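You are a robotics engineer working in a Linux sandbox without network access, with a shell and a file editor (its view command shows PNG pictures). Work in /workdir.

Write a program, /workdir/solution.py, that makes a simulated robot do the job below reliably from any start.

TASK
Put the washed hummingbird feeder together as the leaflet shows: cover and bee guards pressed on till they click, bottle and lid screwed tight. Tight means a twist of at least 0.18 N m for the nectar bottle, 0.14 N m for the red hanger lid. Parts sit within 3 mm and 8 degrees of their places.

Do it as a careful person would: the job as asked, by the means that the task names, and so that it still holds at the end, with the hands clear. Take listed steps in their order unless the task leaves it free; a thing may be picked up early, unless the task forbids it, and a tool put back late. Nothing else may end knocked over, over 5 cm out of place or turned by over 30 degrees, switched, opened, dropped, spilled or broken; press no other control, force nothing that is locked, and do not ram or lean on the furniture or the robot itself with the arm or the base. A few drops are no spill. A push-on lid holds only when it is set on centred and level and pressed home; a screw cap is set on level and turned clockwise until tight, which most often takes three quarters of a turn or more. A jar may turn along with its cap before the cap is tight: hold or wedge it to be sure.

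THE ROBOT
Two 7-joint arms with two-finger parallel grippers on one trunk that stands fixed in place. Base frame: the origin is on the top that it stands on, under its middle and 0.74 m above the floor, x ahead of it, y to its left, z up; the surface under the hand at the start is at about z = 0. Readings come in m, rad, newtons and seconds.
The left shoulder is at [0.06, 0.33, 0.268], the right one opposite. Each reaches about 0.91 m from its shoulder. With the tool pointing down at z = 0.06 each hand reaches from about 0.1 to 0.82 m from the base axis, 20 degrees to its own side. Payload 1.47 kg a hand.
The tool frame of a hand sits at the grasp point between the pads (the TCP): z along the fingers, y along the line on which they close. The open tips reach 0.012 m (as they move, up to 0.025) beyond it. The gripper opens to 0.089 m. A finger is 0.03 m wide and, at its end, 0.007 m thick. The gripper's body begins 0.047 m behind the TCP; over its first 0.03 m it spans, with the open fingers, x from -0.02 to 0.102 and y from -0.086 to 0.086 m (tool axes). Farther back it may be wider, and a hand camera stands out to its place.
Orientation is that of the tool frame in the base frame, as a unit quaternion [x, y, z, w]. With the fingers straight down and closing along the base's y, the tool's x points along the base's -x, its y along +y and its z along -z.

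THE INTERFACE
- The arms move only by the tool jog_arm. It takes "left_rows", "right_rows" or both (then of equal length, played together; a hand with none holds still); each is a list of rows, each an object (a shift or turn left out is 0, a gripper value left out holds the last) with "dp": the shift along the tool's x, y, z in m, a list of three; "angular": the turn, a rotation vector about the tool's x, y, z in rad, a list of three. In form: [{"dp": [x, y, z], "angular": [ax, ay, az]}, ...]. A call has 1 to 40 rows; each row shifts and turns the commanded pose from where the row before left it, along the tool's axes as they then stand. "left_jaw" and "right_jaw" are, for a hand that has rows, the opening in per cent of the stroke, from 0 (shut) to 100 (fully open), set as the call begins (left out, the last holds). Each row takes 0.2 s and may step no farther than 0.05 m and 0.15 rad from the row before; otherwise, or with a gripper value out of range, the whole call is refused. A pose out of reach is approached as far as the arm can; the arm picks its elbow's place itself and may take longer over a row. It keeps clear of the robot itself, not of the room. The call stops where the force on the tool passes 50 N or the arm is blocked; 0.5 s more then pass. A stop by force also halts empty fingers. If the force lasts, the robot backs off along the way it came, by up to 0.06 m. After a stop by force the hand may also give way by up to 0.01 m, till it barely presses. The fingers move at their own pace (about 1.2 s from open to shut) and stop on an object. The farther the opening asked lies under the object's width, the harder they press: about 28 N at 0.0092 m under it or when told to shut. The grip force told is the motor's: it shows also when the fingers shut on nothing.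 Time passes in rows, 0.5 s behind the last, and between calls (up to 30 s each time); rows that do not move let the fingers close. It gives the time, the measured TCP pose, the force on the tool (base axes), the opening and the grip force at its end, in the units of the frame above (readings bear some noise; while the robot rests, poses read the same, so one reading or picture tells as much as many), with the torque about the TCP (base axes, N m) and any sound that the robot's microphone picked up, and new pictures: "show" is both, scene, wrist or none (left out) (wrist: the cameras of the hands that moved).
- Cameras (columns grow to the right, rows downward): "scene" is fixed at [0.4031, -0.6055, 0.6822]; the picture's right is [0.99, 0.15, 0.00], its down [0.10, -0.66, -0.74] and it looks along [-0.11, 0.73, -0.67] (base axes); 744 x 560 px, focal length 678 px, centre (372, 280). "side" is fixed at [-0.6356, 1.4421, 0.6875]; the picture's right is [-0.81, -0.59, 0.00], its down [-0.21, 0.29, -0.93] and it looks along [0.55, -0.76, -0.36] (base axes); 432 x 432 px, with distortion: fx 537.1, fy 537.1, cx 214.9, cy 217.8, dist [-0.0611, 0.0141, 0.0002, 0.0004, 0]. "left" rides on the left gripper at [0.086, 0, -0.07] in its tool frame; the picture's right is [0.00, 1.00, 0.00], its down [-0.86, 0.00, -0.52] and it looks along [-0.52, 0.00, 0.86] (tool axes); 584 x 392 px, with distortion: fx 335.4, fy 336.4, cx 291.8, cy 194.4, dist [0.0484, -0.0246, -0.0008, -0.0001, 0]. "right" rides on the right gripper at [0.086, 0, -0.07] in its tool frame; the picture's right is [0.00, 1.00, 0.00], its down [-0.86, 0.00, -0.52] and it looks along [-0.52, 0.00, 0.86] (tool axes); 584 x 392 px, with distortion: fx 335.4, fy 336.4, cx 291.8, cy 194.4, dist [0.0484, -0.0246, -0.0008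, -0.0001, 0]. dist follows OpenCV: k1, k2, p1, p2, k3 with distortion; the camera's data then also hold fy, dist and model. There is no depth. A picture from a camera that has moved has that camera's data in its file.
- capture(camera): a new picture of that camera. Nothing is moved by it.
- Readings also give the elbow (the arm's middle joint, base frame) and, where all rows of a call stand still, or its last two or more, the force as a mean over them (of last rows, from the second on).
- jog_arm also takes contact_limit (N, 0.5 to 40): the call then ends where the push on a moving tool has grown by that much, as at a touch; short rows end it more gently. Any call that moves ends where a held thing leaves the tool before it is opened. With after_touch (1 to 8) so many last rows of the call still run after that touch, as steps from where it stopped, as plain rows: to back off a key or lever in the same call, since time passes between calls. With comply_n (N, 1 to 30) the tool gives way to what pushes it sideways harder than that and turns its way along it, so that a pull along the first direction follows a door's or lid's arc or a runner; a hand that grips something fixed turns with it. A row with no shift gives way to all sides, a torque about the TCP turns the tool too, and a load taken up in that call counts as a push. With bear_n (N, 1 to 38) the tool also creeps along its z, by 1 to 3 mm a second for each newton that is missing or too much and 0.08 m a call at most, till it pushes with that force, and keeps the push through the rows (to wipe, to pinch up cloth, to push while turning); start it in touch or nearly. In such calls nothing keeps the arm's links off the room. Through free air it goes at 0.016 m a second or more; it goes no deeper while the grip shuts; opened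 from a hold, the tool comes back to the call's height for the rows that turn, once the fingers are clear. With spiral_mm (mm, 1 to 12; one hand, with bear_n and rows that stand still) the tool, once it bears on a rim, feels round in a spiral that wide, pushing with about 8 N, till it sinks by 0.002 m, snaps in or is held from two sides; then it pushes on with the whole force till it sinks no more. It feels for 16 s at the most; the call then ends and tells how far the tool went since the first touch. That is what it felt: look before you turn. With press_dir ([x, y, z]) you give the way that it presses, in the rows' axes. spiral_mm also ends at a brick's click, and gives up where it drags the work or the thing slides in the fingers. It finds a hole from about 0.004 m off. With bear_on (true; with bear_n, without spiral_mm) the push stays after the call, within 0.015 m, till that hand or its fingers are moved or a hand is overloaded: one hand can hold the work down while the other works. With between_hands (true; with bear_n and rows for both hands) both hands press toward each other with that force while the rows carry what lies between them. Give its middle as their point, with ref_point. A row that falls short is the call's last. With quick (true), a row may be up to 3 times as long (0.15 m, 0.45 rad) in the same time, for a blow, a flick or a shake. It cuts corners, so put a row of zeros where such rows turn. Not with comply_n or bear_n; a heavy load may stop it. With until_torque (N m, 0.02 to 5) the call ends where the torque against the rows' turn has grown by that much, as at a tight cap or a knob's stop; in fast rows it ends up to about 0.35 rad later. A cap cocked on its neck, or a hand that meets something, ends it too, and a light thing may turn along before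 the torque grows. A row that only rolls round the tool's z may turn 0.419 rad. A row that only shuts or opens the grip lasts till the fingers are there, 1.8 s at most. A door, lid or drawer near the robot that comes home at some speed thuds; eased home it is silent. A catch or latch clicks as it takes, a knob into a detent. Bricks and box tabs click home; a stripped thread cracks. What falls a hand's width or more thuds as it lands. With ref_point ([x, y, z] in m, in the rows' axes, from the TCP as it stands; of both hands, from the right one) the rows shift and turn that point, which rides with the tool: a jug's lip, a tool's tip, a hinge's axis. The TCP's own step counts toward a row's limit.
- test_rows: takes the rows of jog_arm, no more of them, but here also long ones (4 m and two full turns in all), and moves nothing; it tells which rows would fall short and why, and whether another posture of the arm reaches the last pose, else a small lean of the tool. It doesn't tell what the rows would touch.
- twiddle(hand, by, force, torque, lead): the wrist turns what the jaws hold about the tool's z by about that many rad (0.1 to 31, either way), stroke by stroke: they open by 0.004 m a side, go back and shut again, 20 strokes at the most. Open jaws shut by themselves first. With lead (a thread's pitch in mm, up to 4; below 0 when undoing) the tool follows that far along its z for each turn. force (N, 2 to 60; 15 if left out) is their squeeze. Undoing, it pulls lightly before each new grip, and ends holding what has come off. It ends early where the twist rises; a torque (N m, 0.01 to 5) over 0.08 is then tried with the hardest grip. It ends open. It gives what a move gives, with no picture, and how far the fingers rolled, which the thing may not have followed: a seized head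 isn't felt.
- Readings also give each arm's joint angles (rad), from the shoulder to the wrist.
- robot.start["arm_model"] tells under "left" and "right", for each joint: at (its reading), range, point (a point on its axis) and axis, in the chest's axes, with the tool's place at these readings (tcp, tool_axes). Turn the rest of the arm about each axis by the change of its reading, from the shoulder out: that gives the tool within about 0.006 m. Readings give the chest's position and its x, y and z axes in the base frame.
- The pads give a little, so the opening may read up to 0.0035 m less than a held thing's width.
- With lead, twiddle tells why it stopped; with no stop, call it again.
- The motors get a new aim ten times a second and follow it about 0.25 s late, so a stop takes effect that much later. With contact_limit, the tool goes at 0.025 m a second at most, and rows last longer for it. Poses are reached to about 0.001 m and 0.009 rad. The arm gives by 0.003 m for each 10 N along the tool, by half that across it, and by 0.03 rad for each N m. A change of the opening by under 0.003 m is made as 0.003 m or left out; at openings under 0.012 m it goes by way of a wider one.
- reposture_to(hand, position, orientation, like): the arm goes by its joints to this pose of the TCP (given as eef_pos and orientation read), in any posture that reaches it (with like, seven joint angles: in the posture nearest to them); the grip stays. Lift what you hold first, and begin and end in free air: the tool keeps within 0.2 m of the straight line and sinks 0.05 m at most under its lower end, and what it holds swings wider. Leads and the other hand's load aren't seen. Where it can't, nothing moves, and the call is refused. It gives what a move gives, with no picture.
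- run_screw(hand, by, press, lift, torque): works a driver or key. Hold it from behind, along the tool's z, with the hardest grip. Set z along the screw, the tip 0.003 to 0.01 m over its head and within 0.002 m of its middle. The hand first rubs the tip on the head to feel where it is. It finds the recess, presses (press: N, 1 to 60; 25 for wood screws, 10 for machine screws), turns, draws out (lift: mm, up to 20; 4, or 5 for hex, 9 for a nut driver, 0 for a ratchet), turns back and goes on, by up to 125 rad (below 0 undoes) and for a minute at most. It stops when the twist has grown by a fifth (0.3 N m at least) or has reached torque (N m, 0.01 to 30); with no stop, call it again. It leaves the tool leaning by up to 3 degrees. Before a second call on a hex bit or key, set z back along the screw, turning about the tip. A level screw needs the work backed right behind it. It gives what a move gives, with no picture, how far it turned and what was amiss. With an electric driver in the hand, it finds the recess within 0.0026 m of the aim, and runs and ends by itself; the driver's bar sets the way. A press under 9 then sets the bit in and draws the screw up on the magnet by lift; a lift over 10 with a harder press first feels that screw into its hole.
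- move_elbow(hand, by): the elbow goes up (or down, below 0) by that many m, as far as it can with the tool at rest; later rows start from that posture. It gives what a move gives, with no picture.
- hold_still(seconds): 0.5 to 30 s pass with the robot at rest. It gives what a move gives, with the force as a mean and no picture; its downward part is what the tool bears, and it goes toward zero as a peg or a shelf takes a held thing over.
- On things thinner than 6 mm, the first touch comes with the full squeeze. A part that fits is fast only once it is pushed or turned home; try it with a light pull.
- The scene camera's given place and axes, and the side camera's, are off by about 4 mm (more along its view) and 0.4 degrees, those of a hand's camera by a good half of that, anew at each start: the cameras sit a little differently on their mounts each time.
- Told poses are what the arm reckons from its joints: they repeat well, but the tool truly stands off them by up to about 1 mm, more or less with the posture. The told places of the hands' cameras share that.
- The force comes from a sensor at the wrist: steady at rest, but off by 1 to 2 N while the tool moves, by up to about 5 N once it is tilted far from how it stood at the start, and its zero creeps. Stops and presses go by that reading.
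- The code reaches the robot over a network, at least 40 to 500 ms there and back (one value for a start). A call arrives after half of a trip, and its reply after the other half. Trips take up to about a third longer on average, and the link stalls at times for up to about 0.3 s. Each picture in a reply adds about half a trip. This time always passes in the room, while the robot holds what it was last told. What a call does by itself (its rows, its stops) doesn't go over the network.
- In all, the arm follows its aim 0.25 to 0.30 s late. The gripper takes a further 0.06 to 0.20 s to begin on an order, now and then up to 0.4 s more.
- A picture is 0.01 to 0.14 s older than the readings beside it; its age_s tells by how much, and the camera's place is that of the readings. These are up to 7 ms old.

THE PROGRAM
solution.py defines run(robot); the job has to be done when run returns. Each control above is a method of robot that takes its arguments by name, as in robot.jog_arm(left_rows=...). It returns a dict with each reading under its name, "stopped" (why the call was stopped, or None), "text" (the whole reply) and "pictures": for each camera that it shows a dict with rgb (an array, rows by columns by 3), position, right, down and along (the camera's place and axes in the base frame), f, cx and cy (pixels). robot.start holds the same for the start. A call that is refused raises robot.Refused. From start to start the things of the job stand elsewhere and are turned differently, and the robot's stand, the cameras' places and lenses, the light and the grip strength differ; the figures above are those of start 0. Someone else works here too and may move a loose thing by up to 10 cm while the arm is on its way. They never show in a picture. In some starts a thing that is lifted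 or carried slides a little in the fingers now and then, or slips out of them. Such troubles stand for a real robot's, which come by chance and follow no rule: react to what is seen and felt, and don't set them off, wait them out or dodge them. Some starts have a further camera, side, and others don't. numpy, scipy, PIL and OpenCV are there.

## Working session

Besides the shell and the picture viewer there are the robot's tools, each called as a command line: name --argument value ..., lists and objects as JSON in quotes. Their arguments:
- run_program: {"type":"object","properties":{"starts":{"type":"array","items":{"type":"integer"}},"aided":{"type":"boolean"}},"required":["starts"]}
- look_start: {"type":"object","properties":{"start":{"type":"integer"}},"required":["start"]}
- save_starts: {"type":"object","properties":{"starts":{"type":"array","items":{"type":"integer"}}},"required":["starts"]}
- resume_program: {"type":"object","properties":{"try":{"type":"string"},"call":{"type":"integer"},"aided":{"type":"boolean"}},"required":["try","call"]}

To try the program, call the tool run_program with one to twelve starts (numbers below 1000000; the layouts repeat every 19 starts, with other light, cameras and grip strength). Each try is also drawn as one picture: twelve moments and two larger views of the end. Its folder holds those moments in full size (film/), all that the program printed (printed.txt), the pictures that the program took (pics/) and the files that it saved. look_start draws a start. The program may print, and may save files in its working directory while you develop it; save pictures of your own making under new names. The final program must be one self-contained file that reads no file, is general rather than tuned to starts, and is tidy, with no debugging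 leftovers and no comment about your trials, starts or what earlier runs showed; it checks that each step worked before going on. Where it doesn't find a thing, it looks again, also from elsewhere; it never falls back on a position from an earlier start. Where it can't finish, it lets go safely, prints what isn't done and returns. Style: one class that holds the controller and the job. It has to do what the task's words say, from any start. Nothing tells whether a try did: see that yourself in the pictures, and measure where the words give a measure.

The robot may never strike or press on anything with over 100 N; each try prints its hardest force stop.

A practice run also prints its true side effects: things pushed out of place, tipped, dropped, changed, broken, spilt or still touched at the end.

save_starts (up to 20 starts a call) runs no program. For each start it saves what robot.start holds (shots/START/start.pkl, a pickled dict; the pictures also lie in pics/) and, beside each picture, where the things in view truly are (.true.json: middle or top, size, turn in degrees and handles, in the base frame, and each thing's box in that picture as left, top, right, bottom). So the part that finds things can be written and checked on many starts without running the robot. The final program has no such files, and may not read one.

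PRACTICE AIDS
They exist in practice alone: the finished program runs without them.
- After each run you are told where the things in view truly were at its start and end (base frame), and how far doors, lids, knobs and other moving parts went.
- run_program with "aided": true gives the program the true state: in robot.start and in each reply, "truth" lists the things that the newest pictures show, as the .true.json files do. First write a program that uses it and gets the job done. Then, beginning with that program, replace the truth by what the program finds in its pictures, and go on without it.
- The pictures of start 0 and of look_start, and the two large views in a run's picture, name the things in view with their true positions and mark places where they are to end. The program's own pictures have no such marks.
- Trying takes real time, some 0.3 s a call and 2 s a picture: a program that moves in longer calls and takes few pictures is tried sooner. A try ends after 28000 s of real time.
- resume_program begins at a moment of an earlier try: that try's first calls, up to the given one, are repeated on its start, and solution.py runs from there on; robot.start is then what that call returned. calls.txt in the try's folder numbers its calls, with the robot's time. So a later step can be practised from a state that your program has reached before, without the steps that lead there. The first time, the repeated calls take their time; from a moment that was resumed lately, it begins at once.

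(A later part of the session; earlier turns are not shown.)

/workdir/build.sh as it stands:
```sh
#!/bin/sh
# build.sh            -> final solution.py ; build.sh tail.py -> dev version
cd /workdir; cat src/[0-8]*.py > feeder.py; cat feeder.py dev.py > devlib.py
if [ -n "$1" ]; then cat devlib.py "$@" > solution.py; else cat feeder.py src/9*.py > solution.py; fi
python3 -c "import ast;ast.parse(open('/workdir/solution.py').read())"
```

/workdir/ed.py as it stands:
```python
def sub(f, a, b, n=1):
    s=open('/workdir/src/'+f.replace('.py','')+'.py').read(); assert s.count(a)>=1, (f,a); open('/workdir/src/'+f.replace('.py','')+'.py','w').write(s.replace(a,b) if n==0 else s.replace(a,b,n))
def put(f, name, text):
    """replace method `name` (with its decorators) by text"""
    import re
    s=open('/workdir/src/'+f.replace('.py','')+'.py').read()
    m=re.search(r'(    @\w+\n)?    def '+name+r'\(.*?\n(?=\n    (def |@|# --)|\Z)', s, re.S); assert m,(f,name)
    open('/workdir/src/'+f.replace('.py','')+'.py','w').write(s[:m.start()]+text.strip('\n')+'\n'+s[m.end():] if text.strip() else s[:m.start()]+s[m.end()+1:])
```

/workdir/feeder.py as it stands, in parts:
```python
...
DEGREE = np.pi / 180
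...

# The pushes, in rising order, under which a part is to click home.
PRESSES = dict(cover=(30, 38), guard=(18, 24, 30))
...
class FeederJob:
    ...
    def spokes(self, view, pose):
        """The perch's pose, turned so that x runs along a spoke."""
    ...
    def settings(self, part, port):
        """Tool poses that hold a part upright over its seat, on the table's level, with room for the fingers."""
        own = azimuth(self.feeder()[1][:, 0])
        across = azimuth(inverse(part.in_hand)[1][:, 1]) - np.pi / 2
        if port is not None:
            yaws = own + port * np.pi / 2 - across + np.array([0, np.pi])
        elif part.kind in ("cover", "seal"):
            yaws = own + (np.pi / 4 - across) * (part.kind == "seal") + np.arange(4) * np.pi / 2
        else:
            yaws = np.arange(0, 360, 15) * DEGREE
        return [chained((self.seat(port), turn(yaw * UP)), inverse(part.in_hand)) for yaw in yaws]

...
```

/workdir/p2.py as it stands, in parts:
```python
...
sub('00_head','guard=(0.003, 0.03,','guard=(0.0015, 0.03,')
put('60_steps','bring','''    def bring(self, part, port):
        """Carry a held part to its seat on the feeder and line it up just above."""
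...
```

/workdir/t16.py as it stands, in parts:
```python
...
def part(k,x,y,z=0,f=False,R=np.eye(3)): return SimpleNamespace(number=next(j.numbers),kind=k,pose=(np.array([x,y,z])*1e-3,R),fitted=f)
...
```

run_program --starts '[607,608,609,610,611,612,613,614,615,616,617,618]' --aided false

```text
start 607: the program ran to its end; ended at 1065 s after 478 calls; force stops 0; side effects: none; picture: runs/051_start607/film.png
truly, at the start (base frame, m): nectar basin middle [0.287, 0.285, 0.015], turned -115.0 degrees; green perch ring middle [0.509, 0.361, 0.006], turned -124.0 degrees; white feeder flower middle [0.337, -0.013, 0.006], turned 19.0 degrees; white feeder flower middle [0.252, 0.042, 0.006], turned 19.0 degrees; white feeder flower middle [0.541, 0.088, 0.006], turned 141.0 degrees; white feeder flower middle [0.512, -0.073, 0.006], turned -86.0 degrees; black seal ring middle [0.336, -0.137, 0.003], turned 178.0 degrees; red basin cover middle [0.235, -0.162, 0.016], turned -1.0 degrees; yellow bee guard middle [0.455, 0.206, 0.007], turned 49.0 degrees; yellow bee guard middle [0.367, -0.322, 0.007], turned -80.0 degrees; yellow bee guard middle [0.465, -0.082, 0.007], turned 9.0 degrees; yellow bee guard middle [0.084, -0.245, 0.007], turned -125.0 degrees; nectar bottle middle [0.45, -0.206, 0.028], turned 10.0 degrees; red hanger lid middle [0.468, -0.346, 0.018], turned -109.0 degrees; leaflet middle [0.719, 0.0, 0.133], turned -90.0 degrees
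truly, at the end (base frame, m): nectar basin middle [0.352, 0.203, 0.015], turned -128.0 degrees; green perch ring middle [0.352, 0.202, 0.01], turned -138.0 degrees; white feeder flower middle [0.36, 0.243, 0.04], turned 80.0 degrees; white feeder flower middle [0.393, 0.196, 0.04], turned -46.0 degrees; white feeder flower middle [0.312, 0.209, 0.04], turned -154.0 degrees; white feeder flower middle [0.345, 0.162, 0.04], turned -28.0 degrees; black seal ring middle [0.353, 0.202, 0.037], turned 143.0 degrees; red basin cover middle [0.352, 0.203, 0.038], turned -55.0 degrees; yellow bee guard middle [0.393, 0.196, 0.053], turned 114.0 degrees; yellow bee guard middle [0.345, 0.162, 0.053], turned -135.0 degrees; yellow bee guard middle [0.359, 0.243, 0.053], turned 71.0 degrees; yellow bee guard middle [0.312, 0.21, 0.053], turned 165.0 degrees; nectar bottle middle [0.352, 0.203, 0.096], turned -19.0 degrees; red hanger lid middle [0.352, 0.203, 0.16], turned -115.0 degrees
Setback in placing guard 2 of 4: the guard has moved
Setback in placing guard 2 of 4: the guard is no longer where it was
Setback in placing seal 1 of 1: the seal slipped out of the right hand
The feeder is put together.

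start 608: the program ran to its end; ended at 986 s after 466 calls; force stops 0; side effects: none; picture: runs/051_start608/film.png
truly, at the start (base frame, m): nectar basin middle [0.337, 0.223, 0.015], turned -179.0 degrees; green perch ring middle [0.305, 0.481, 0.006], turned 153.0 degrees; white feeder flower middle [0.612, 0.371, 0.006], turned -92.0 degrees; white feeder flower middle [0.546, 0.143, 0.006], turned 68.0 degrees; white feeder flower middle [0.411, 0.095, 0.006], turned -109.0 degrees; white feeder flower middle [0.485, 0.15, 0.006], turned -168.0 degrees; black seal ring middle [0.291, -0.121, 0.003], turned -90.0 degrees; red basin cover middle [0.173, -0.177, 0.016], turned 18.0 degrees; yellow bee guard middle [0.571, -0.023, 0.007], turned 49.0 degrees; yellow bee guard middle [0.476, 0.076, 0.007], turned 107.0 degrees; yellow bee guard middle [0.168, 0.212, 0.007], turned 10.0 degrees; yellow bee guard middle [0.286, 0.094, 0.007], turned -125.0 degrees; nectar bottle middle [0.358, 0.013, 0.028], turned 18.0 degrees; red hanger lid middle [0.498, 0.009, 0.018], turned -105.0 degrees; leaflet middle [0.712, 0.108, 0.133], turned -86.0 degrees
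truly, at the end (base frame, m): nectar basin middle [0.357, 0.25, 0.015], turned 174.0 degrees; green perch ring middle [0.357, 0.25, 0.01], turned 144.0 degrees; white feeder flower middle [0.359, 0.209, 0.04], turned -87.0 degrees; white feeder flower middle [0.316, 0.247, 0.04], turned -33.0 degrees; white feeder flower middle [0.398, 0.252, 0.04], turned -177.0 degrees; white feeder flower middle [0.355, 0.29, 0.04], turned 93.0 degrees; black seal ring middle [0.358, 0.249, 0.037], turned -83.0 degrees; red basin cover middle [0.357, 0.25, 0.038], turned 48.0 degrees; yellow bee guard middle [0.36, 0.209, 0.053], turned 83.0 degrees; yellow bee guard middle [0.316, 0.248, 0.053], turned -177.0 degrees; yellow bee guard middle [0.355, 0.291, 0.053], turned 74.0 degrees; yellow bee guard middle [0.398, 0.252, 0.053], turned 137.0 degrees; nectar bottle middle [0.357, 0.25, 0.096], turned -55.0 degrees; red hanger lid middle [0.357, 0.25, 0.16], turned -109.0 degrees
Setback in placing cover 1 of 1: the cover has moved
Setback in placing flower 2 of 4: the flower has slid in the fingers
Setback in placing flower 4 of 4: the flower has slid in the fingers
Setback in placing seal 1 of 1: the seal slipped out of the right hand
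The feeder is put together.

start 609: the program ran to its end; ended at 968 s after 418 calls; force stops 0; side effects: none; picture: runs/051_start609/film.png
truly, at the start (base frame, m): nectar basin middle [0.381, 0.204, 0.015], turned 1.0 degrees; green perch ring middle [0.282, 0.503, 0.006], turned 170.0 degrees; white feeder flower middle [0.428, 0.444, 0.006], turned 82.0 degrees; white feeder flower middle [0.475, 0.329, 0.006], turned 101.0 degrees; white feeder flower middle [0.414, 0.046, 0.006], turned 71.0 degrees; white feeder flower middle [0.531, 0.203, 0.006], turned 155.0 degrees; black seal ring middle [0.231, -0.106, 0.003], turned -75.0 degrees; red basin cover middle [0.204, 0.094, 0.016], turned 56.0 degrees; yellow bee guard middle [0.538, 0.366, 0.007], turned 64.0 degrees; yellow bee guard middle [0.472, 0.283, 0.007], turned 166.0 degrees; yellow bee guard middle [0.528, 0.01, 0.007], turned 20.0 degrees; yellow bee guard middle [0.291, 0.245, 0.007], turned -169.0 degrees; nectar bottle middle [0.415, -0.181, 0.028], turned -68.0 degrees; red hanger lid middle [0.257, -0.219, 0.018], turned -115.0 degrees; leaflet middle [0.693, 0.252, 0.133], turned -95.0 degrees
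truly, at the end (base frame, m): nectar basin middle [0.413, 0.213, 0.015], turned -10.0 degrees; green perch ring middle [0.413, 0.213, 0.01], turned 161.0 degrees; white feeder flower middle [0.427, 0.174, 0.04], turned 147.0 degrees; white feeder flower middle [0.398, 0.251, 0.04], turned 146.0 degrees; white feeder flower middle [0.375, 0.199, 0.04], turned 129.0 degrees; white feeder flower middle [0.451, 0.227, 0.04], turned 93.0 degrees; black seal ring middle [0.414, 0.214, 0.037], turned -55.0 degrees; red basin cover middle [0.413, 0.213, 0.038], turned 66.0 degrees; yellow bee guard middle [0.375, 0.199, 0.053], turned -40.0 degrees; yellow bee guard middle [0.451, 0.227, 0.053], turned 142.0 degrees; yellow bee guard middle [0.427, 0.175, 0.053], turned 70.0 degrees; yellow bee guard middle [0.399, 0.251, 0.053], turned 93.0 degrees; nectar bottle middle [0.413, 0.213, 0.096], turned -108.0 degrees; red hanger lid middle [0.413, 0.213, 0.16], turned -117.0 degrees
The feeder is put together.

start 610: the program ran to its end; ended at 1010 s after 479 calls; force stops 0; side effects: none; picture: runs/051_start610/film.png
truly, at the start (base frame, m): nectar basin middle [0.421, 0.306, 0.015], turned -14.0 degrees; green perch ring middle [0.195, 0.51, 0.006], turned 58.0 degrees; white feeder flower middle [0.371, 0.546, 0.006], turned 93.0 degrees; white feeder flower middle [0.425, 0.499, 0.006], turned 132.0 degrees; white feeder flower middle [0.449, 0.437, 0.006], turned -66.0 degrees; white feeder flower middle [0.209, 0.126, 0.006], turned -45.0 degrees; black seal ring middle [0.278, 0.026, 0.003], turned 8.0 degrees; red basin cover middle [0.394, 0.01, 0.016], turned 88.0 degrees; yellow bee guard middle [0.242, 0.204, 0.007], turned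 -93.0 degrees; yellow bee guard middle [0.422, 0.183, 0.007], turned -85.0 degrees; yellow bee guard middle [0.286, 0.151, 0.007], turned 90.0 degrees; yellow bee guard middle [0.506, 0.159, 0.007], turned -10.0 degrees; nectar bottle middle [0.294, -0.184, 0.028], turned 101.0 degrees; red hanger lid middle [0.184, -0.131, 0.018], turned -136.0 degrees; leaflet middle [0.697, 0.301, 0.133], turned -90.0 degrees
truly, at the end (base frame, m): nectar basin middle [0.461, 0.309, 0.015], turned -14.0 degrees; green perch ring middle [0.46, 0.309, 0.01], turned 58.0 degrees; white feeder flower middle [0.42, 0.303, 0.04], turned 8.0 degrees; white feeder flower middle [0.455, 0.35, 0.04], turned -154.0 degrees; white feeder flower middle [0.502, 0.316, 0.04], turned -27.0 degrees; white feeder flower middle [0.467, 0.269, 0.04], turned 25.0 degrees; black seal ring middle [0.462, 0.31, 0.037], turned -52.0 degrees; red basin cover middle [0.461, 0.309, 0.038], turned 53.0 degrees; yellow bee guard middle [0.467, 0.269, 0.053], turned -15.0 degrees; yellow bee guard middle [0.502, 0.315, 0.053], turned 0.0 degrees; yellow bee guard middle [0.421, 0.303, 0.053], turned 173.0 degrees; yellow bee guard middle [0.455, 0.35, 0.053], turned 74.0 degrees; nectar bottle middle [0.461, 0.309, 0.096], turned -94.0 degrees; red hanger lid middle [0.461, 0.309, 0.16], turned -140.0 degrees
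The feeder is put together.

start 611: the program ran to its end; ended at 768 s after 408 calls; force stops 0; side effects: none; picture: runs/051_start611/film.png
truly, at the start (base frame, m): nectar basin middle [0.431, 0.287, 0.015], turned 86.0 degrees; green perch ring middle [0.27, 0.513, 0.006], turned 36.0 degrees; white feeder flower middle [0.519, 0.517, 0.006], turned 127.0 degrees; white feeder flower middle [0.48, 0.172, 0.006], turned -147.0 degrees; white feeder flower middle [0.451, 0.582, 0.006], turned -87.0 degrees; white feeder flower middle [0.319, 0.258, 0.006], turned 36.0 degrees; black seal ring middle [0.181, -0.021, 0.003], turned 117.0 degrees; red basin cover middle [0.34, 0.058, 0.016], turned -169.0 degrees; yellow bee guard middle [0.573, 0.359, 0.007], turned -121.0 degrees; yellow bee guard middle [0.418, 0.428, 0.007], turned 22.0 degrees; yellow bee guard middle [0.229, 0.174, 0.007], turned 148.0 degrees; yellow bee guard middle [0.187, -0.165, 0.007], turned -117.0 degrees; nectar bottle middle [0.522, 0.018, 0.028], turned -108.0 degrees; red hanger lid middle [0.358, -0.137, 0.018], turned -118.0 degrees; leaflet middle [0.723, 0.318, 0.133], turned -88.0 degrees
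truly, at the end (base frame, m): nectar basin middle [0.475, 0.285, 0.015], turned 81.0 degrees; green perch ring middle [0.473, 0.285, 0.01], turned 29.0 degrees; white feeder flower middle [0.436, 0.299, 0.04], turned -165.0 degrees; white feeder flower middle [0.489, 0.323, 0.04], turned 178.0 degrees; white feeder flower middle [0.46, 0.246, 0.04], turned 180.0 degrees; white feeder flower middle [0.513, 0.27, 0.04], turned 15.0 degrees; black seal ring middle [0.474, 0.285, 0.037], turned 70.0 degrees; red basin cover middle [0.475, 0.285, 0.038], turned -155.0 degrees; yellow bee guard middle [0.489, 0.323, 0.053], turned -171.0 degrees; yellow bee guard middle [0.513, 0.27, 0.053], turned 108.0 degrees; yellow bee guard middle [0.436, 0.299, 0.053], turned 51.0 degrees; yellow bee guard middle [0.46, 0.246, 0.053], turned 145.0 degrees; nectar bottle middle [0.475, 0.285, 0.096], turned -144.0 degrees; red hanger lid middle [0.475, 0.285, 0.16], turned -117.0 degrees
Setback in placing perch 1 of 1: the perch has moved
Setback in placing perch 1 of 1: the perch does not show where it was
Setback in placing cover 1 of 1: the cover is out of reach
The feeder is put together.

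start 612: the program ran to its end; ended at 1004 s after 467 calls; force stops 0; side effects: none; picture: runs/051_start612/film.png
truly, at the start (base frame, m): nectar basin middle [0.596, -0.001, 0.015], turned 108.0 degrees; green perch ring middle [0.314, -0.174, 0.006], turned -141.0 degrees; white feeder flower middle [0.545, 0.134, 0.006], turned 114.0 degrees; white feeder flower middle [0.405, 0.099, 0.006], turned 175.0 degrees; white feeder flower middle [0.161, 0.039, 0.006], turned -53.0 degrees; white feeder flower middle [0.45, 0.016, 0.006], turned -84.0 degrees; black seal ring middle [0.691, 0.12, 0.003], turned 23.0 degrees; red basin cover middle [0.82, -0.113, 0.016], turned 114.0 degrees; yellow bee guard middle [0.72, 0.061, 0.007], turned 23.0 degrees; yellow bee guard middle [0.701, 0.196, 0.007], turned 1.0 degrees; yellow bee guard middle [0.507, 0.229, 0.007], turned 10.0 degrees; yellow bee guard middle [0.488, 0.188, 0.007], turned 65.0 degrees; nectar bottle middle [0.787, -0.275, 0.028], turned 31.0 degrees; red hanger lid middle [0.861, 0.08, 0.018], turned -97.0 degrees; leaflet middle [0.508, 0.378, 0.133], turned -2.0 degrees
truly, at the end (base frame, m): nectar basin middle [0.617, -0.02, 0.015], turned 103.0 degrees; green perch ring middle [0.617, -0.019, 0.01], turned -150.0 degrees; white feeder flower middle [0.631, 0.018, 0.04], turned 176.0 degrees; white feeder flower middle [0.578, -0.006, 0.04], turned 87.0 degrees; white feeder flower middle [0.602, -0.059, 0.04], turned -147.0 degrees; white feeder flower middle [0.655, -0.035, 0.04], turned -130.0 degrees; black seal ring middle [0.617, -0.02, 0.037], turned -23.0 degrees; red basin cover middle [0.617, -0.02, 0.038], turned 114.0 degrees; yellow bee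 guard middle [0.655, -0.035, 0.053], turned -70.0 degrees; yellow bee guard middle [0.578, -0.006, 0.053], turned -95.0 degrees; yellow bee guard middle [0.602, -0.059, 0.053], turned -86.0 degrees; yellow bee guard middle [0.631, 0.018, 0.053], turned -28.0 degrees; nectar bottle middle [0.617, -0.02, 0.096], turned 93.0 degrees; red hanger lid middle [0.617, -0.02, 0.16], turned -94.0 degrees; leaflet middle [0.508, 0.378, 0.133], turned -2.0 degrees
The feeder is put together.

start 613: the program ran to its end; ended at 1296 s after 649 calls; force stops 0; side effects: none; picture: runs/051_start613/film.png
truly, at the start (base frame, m): nectar basin middle [0.344, 0.062, 0.015], turned 15.0 degrees; green perch ring middle [0.291, 0.26, 0.006], turned -78.0 degrees; white feeder flower middle [0.435, 0.485, 0.006], turned 21.0 degrees; white feeder flower middle [0.476, -0.05, 0.006], turned 33.0 degrees; white feeder flower middle [0.565, 0.153, 0.006], turned 150.0 degrees; white feeder flower middle [0.562, -0.126, 0.006], turned 32.0 degrees; black seal ring middle [0.235, -0.192, 0.003], turned 6.0 degrees; red basin cover middle [0.376, -0.101, 0.016], turned -89.0 degrees; yellow bee guard middle [0.377, -0.235, 0.007], turned -51.0 degrees; yellow bee guard middle [0.492, 0.207, 0.007], turned 87.0 degrees; yellow bee guard middle [0.273, -0.332, 0.007], turned -17.0 degrees; yellow bee guard middle [0.465, -0.001, 0.007], turned -160.0 degrees; nectar bottle middle [0.064, -0.145, 0.028], turned 75.0 degrees; red hanger lid middle [0.443, -0.229, 0.018], turned -32.0 degrees; leaflet middle [0.712, 0.108, 0.133], turned -92.0 degrees
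truly, at the end (base frame, m): nectar basin middle [0.383, 0.038, 0.015], turned 7.0 degrees; green perch ring middle [0.383, 0.038, 0.01], turned -85.0 degrees; white feeder flower middle [0.354, 0.066, 0.04], turned -45.0 degrees; white feeder flower middle [0.412, 0.008, 0.04], turned 63.0 degrees; white feeder flower middle [0.412, 0.066, 0.04], turned -135.0 degrees; white feeder flower middle [0.354, 0.009, 0.04], turned -27.0 degrees; black seal ring middle [0.383, 0.037, 0.037], turned -46.0 degrees; red basin cover middle [0.383, 0.038, 0.038], turned -90.0 degrees; yellow bee guard middle [0.355, 0.067, 0.053], turned -80.0 degrees; yellow bee guard middle [0.413, 0.066, 0.053], turned 100.0 degrees; yellow bee guard middle [0.354, 0.009, 0.053], turned -77.0 degrees; yellow bee guard middle [0.412, 0.008, 0.053], turned -85.0 degrees; nectar bottle middle [0.383, 0.038, 0.096], turned -98.0 degrees; red hanger lid middle [0.383, 0.038, 0.16], turned -37.0 degrees
Setback in placing flower 2 of 4: the flower has slid in the fingers
Setback in placing flower 3 of 4: the flower has moved
Setback in placing flower 3 of 4: the flower is no longer where it was
Setback in placing flower 3 of 4: the flower is out of reach
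Setback in placing flower 4 of 4: the flower is no longer where it was
The feeder is put together.

start 614: the program ran to its end; ended at 881 s after 450 calls; force stops 0; side effects: none; picture: runs/051_start614/film.png
truly, at the start (base frame, m): nectar basin middle [0.451, -0.034, 0.015], turned -156.0 degrees; green perch ring middle [0.187, -0.122, 0.006], turned -85.0 degrees; white feeder flower middle [0.207, 0.168, 0.006], turned 86.0 degrees; white feeder flower middle [0.321, 0.092, 0.006], turned 152.0 degrees; white feeder flower middle [0.231, 0.04, 0.006], turned -23.0 degrees; white feeder flower middle [0.434, 0.22, 0.006], turned -106.0 degrees; black seal ring middle [0.812, -0.108, 0.003], turned -50.0 degrees; red basin cover middle [0.705, 0.154, 0.016], turned 125.0 degrees; yellow bee guard middle [0.486, 0.161, 0.007], turned -124.0 degrees; yellow bee guard middle [0.436, 0.123, 0.007], turned 158.0 degrees; yellow bee guard middle [0.862, -0.001, 0.007], turned 171.0 degrees; yellow bee guard middle [0.732, 0.026, 0.007], turned 129.0 degrees; nectar bottle middle [0.621, -0.066, 0.028], turned -10.0 degrees; red hanger lid middle [0.611, -0.245, 0.018], turned 167.0 degrees; leaflet middle [0.505, 0.374, 0.133], turned 0.0 degrees
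truly, at the end (base frame, m): nectar basin middle [0.481, -0.021, 0.015], turned -162.0 degrees; green perch ring middle [0.48, -0.022, 0.01], turned -90.0 degrees; white feeder flower middle [0.45, -0.049, 0.04], turned 5.0 degrees; white feeder flower middle [0.508, -0.052, 0.04], turned -154.0 degrees; white feeder flower middle [0.511, 0.006, 0.04], turned 43.0 degrees; white feeder flower middle [0.454, 0.009, 0.04], turned 168.0 degrees; black seal ring middle [0.481, -0.021, 0.037], turned -138.0 degrees; red basin cover middle [0.481, -0.021, 0.038], turned 87.0 degrees; yellow bee guard middle [0.512, 0.006, 0.053], turned 143.0 degrees; yellow bee guard middle [0.508, -0.052, 0.053], turned 108.0 degrees; yellow bee guard middle [0.45, -0.048, 0.053], turned -118.0 degrees; yellow bee guard middle [0.454, 0.01, 0.053], turned 158.0 degrees; nectar bottle middle [0.481, -0.021, 0.096], turned -43.0 degrees; red hanger lid middle [0.481, -0.021, 0.16], turned 161.0 degrees; leaflet middle [0.505, 0.374, 0.133], turned 0.0 degrees
The feeder is put together.

start 615: the program ran to its end; ended at 982 s after 434 calls; force stops 0; side effects: none; picture: runs/051_start615/film.png
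truly, at the start (base frame, m): nectar basin middle [0.295, -0.093, 0.015], turned 129.0 degrees; green perch ring middle [0.22, 0.143, 0.006], turned -158.0 degrees; white feeder flower middle [0.509, 0.096, 0.006], turned -161.0 degrees; white feeder flower middle [0.434, 0.151, 0.006], turned 137.0 degrees; white feeder flower middle [0.55, -0.008, 0.006], turned -43.0 degrees; white feeder flower middle [0.226, -0.221, 0.006], turned 93.0 degrees; black seal ring middle [0.325, -0.542, 0.003], turned 83.0 degrees; red basin cover middle [0.469, -0.253, 0.016], turned -81.0 degrees; yellow bee guard middle [0.544, -0.359, 0.007], turned 38.0 degrees; yellow bee guard middle [0.316, -0.214, 0.007], turned -11.0 degrees; yellow bee guard middle [0.57, -0.133, 0.007], turned -172.0 degrees; yellow bee guard middle [0.495, -0.506, 0.007], turned 161.0 degrees; nectar bottle middle [0.444, -0.043, 0.028], turned -78.0 degrees; red hanger lid middle [0.314, -0.4, 0.018], turned 116.0 degrees; leaflet middle [0.721, -0.12, 0.133], turned -86.0 degrees
truly, at the end (base frame, m): nectar basin middle [0.328, -0.086, 0.015], turned 133.0 degrees; green perch ring middle [0.327, -0.087, 0.01], turned -155.0 degrees; white feeder flower middle [0.292, -0.067, 0.04], turned 116.0 degrees; white feeder flower middle [0.309, -0.122, 0.04], turned -154.0 degrees; white feeder flower middle [0.347, -0.05, 0.04], turned -120.0 degrees; white feeder flower middle [0.364, -0.105, 0.04], turned 81.0 degrees; black seal ring middle [0.328, -0.087, 0.037], turned 32.0 degrees; red basin cover middle [0.328, -0.086, 0.038], turned -72.0 degrees; yellow bee guard middle [0.291, -0.067, 0.053], turned -34.0 degrees; yellow bee guard middle [0.364, -0.105, 0.053], turned 64.0 degrees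; yellow bee guard middle [0.347, -0.049, 0.053], turned 115.0 degrees; yellow bee guard middle [0.309, -0.122, 0.053], turned -128.0 degrees; nectar bottle middle [0.328, -0.086, 0.096], turned -109.0 degrees; red hanger lid middle [0.328, -0.086, 0.16], turned 113.0 degrees
Setback in placing flower 4 of 4: the flower has slid in the fingers
The feeder is put together.

start 616: the program ran to its end; ended at 873 s after 437 calls; force stops 0; side effects: none; picture: runs/051_start616/film.png
truly, at the start (base frame, m): nectar basin middle [0.36, 0.25, 0.015], turned -90.0 degrees; green perch ring middle [0.2, 0.485, 0.006], turned -100.0 degrees; white feeder flower middle [0.416, 0.361, 0.006], turned 168.0 degrees; white feeder flower middle [0.449, 0.552, 0.006], turned 27.0 degrees; white feeder flower middle [0.252, 0.289, 0.006], turned -174.0 degrees; white feeder flower middle [0.402, 0.473, 0.006], turned -70.0 degrees; black seal ring middle [0.297, -0.094, 0.003], turned 36.0 degrees; red basin cover middle [0.316, 0.09, 0.016], turned -119.0 degrees; yellow bee guard middle [0.473, 0.302, 0.007], turned -84.0 degrees; yellow bee guard middle [0.522, 0.034, 0.007], turned 37.0 degrees; yellow bee guard middle [0.131, 0.091, 0.007], turned 93.0 degrees; yellow bee guard middle [0.496, 0.249, 0.007], turned 145.0 degrees; nectar bottle middle [0.404, -0.112, 0.028], turned 168.0 degrees; red hanger lid middle [0.144, -0.022, 0.018], turned -30.0 degrees; leaflet middle [0.692, 0.203, 0.133], turned -92.0 degrees
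truly, at the end (base frame, m): nectar basin middle [0.393, 0.24, 0.015], turned -94.0 degrees; green perch ring middle [0.393, 0.24, 0.01], turned -102.0 degrees; white feeder flower middle [0.429, 0.259, 0.04], turned 136.0 degrees; white feeder flower middle [0.412, 0.204, 0.04], turned -62.0 degrees; white feeder flower middle [0.374, 0.276, 0.04], turned -98.0 degrees; white feeder flower middle [0.357, 0.221, 0.04], turned -8.0 degrees; black seal ring middle [0.392, 0.24, 0.037], turned -6.0 degrees; red basin cover middle [0.393, 0.24, 0.038], turned -107.0 degrees; yellow bee guard middle [0.429, 0.26, 0.053], turned -12.0 degrees; yellow bee guard middle [0.356, 0.221, 0.053], turned -55.0 degrees; yellow bee guard middle [0.412, 0.204, 0.053], turned 44.0 degrees; yellow bee guard middle [0.373, 0.277, 0.053], turned -140.0 degrees; nectar bottle middle [0.393, 0.24, 0.096], turned 31.0 degrees; red hanger lid middle [0.393, 0.24, 0.16], turned -26.0 degrees
The feeder is put together.

start 617: the program ran to its end; ended at 936 s after 450 calls; force stops 0; side effects: none; picture: runs/051_start617/film.png
truly, at the start (base frame, m): nectar basin middle [0.476, 0.024, 0.015], turned 8.0 degrees; green perch ring middle [0.26, -0.086, 0.006], turned -70.0 degrees; white feeder flower middle [0.333, 0.08, 0.006], turned -174.0 degrees; white feeder flower middle [0.18, 0.059, 0.006], turned -81.0 degrees; white feeder flower middle [0.269, 0.08, 0.006], turned -59.0 degrees; white feeder flower middle [0.263, 0.139, 0.006], turned 164.0 degrees; black seal ring middle [0.648, -0.084, 0.003], turned -9.0 degrees; red basin cover middle [0.508, -0.148, 0.016], turned -83.0 degrees; yellow bee guard middle [0.462, 0.161, 0.007], turned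 -77.0 degrees; yellow bee guard middle [0.233, 0.192, 0.007], turned -30.0 degrees; yellow bee guard middle [0.709, 0.217, 0.007], turned -179.0 degrees; yellow bee guard middle [0.823, 0.105, 0.007], turned 164.0 degrees; nectar bottle middle [0.661, -0.217, 0.028], turned -133.0 degrees; red hanger lid middle [0.651, 0.057, 0.018], turned 49.0 degrees; leaflet middle [0.474, 0.35, 0.133], turned 0.0 degrees
truly, at the end (base frame, m): nectar basin middle [0.516, 0.034, 0.015], turned 3.0 degrees; green perch ring middle [0.515, 0.034, 0.01], turned -77.0 degrees; white feeder flower middle [0.548, 0.009, 0.04], turned -146.0 degrees; white feeder flower middle [0.49, 0.002, 0.04], turned -168.0 degrees; white feeder flower middle [0.541, 0.066, 0.04], turned -128.0 degrees; white feeder flower middle [0.483, 0.06, 0.04], turned 70.0 degrees; black seal ring middle [0.515, 0.035, 0.037], turned -8.0 degrees; red basin cover middle [0.516, 0.034, 0.038], turned -83.0 degrees; yellow bee guard middle [0.548, 0.009, 0.053], turned -100.0 degrees; yellow bee guard middle [0.483, 0.06, 0.053], turned -23.0 degrees; yellow bee guard middle [0.541, 0.067, 0.053], turned 84.0 degrees; yellow bee guard middle [0.491, 0.002, 0.053], turned 64.0 degrees; nectar bottle middle [0.516, 0.034, 0.096], turned -65.0 degrees; red hanger lid middle [0.516, 0.034, 0.16], turned 46.0 degrees; leaflet middle [0.474, 0.35, 0.133], turned 0.0 degrees
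The feeder is put together.

start 618: the program ran to its end; ended at 1003 s after 439 calls; force stops 0; side effects: none; picture: runs/051_start618/film.png
truly, at the start (base frame, m): nectar basin middle [0.351, 0.26, 0.015], turned -92.0 degrees; green perch ring middle [0.272, 0.451, 0.006], turned -166.0 degrees; white feeder flower middle [0.427, 0.614, 0.006], turned -41.0 degrees; white feeder flower middle [0.552, 0.498, 0.006], turned 70.0 degrees; white feeder flower middle [0.514, 0.048, 0.006], turned 27.0 degrees; white feeder flower middle [0.491, 0.606, 0.006], turned 170.0 degrees; black seal ring middle [0.453, 0.225, 0.003], turned 8.0 degrees; red basin cover middle [0.195, 0.116, 0.016], turned 81.0 degrees; yellow bee guard middle [0.477, 0.323, 0.007], turned 104.0 degrees; yellow bee guard middle [0.556, 0.205, 0.007], turned -136.0 degrees; yellow bee guard middle [0.346, 0.078, 0.007], turned -76.0 degrees; yellow bee guard middle [0.299, -0.122, 0.007], turned 71.0 degrees; nectar bottle middle [0.494, -0.066, 0.028], turned 122.0 degrees; red hanger lid middle [0.382, 0.141, 0.018], turned 110.0 degrees; leaflet middle [0.718, 0.233, 0.133], turned -86.0 degrees
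truly, at the end (base frame, m): nectar basin middle [0.304, -0.006, 0.015], turned -95.0 degrees; green perch ring middle [0.304, -0.006, 0.01], turned -167.0 degrees; white feeder flower middle [0.279, -0.038, 0.04], turned -127.0 degrees; white feeder flower middle [0.271, 0.019, 0.04], turned 142.0 degrees; white feeder flower middle [0.328, 0.027, 0.04], turned -19.0 degrees; white feeder flower middle [0.336, -0.031, 0.04], turned -110.0 degrees; black seal ring middle [0.303, -0.006, 0.037], turned 50.0 degrees; red basin cover middle [0.304, -0.006, 0.038], turned 98.0 degrees; yellow bee guard middle [0.336, -0.031, 0.053], turned 7.0 degrees; yellow bee guard middle [0.279, -0.039, 0.053], turned 127.0 degrees; yellow bee guard middle [0.328, 0.027, 0.053], turned -97.0 degrees; yellow bee guard middle [0.271, 0.019, 0.053], turned 152.0 degrees; nectar bottle middle [0.304, -0.006, 0.096], turned 100.0 degrees; red hanger lid middle [0.304, -0.006, 0.16], turned 108.0 degrees
The feeder is put together.
```

```bash
cd /workdir && python3 - <<'E'
from ed import *
sub('60_steps','''            yaws = own + (np.pi / 4 - across) * (part.kind == "seal") + np.arange(4) * np.pi / 2
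''','''            yaws = own + (COVER_LEAD if part.kind == "cover" else np.pi / 4 - across) + np.arange(4) * np.pi / 2
''')
sub('00_head','''# The pushes, in rising order''','''# The cover's ports are to line up with the perch's spokes. It is set on this
# much ahead of them, since tightening the bottle drags it round a little.
COVER_LEAD = 5 * DEGREE

# The pushes, in rising order''')
E
./build.sh xr.py
```

```text
(no output)
```

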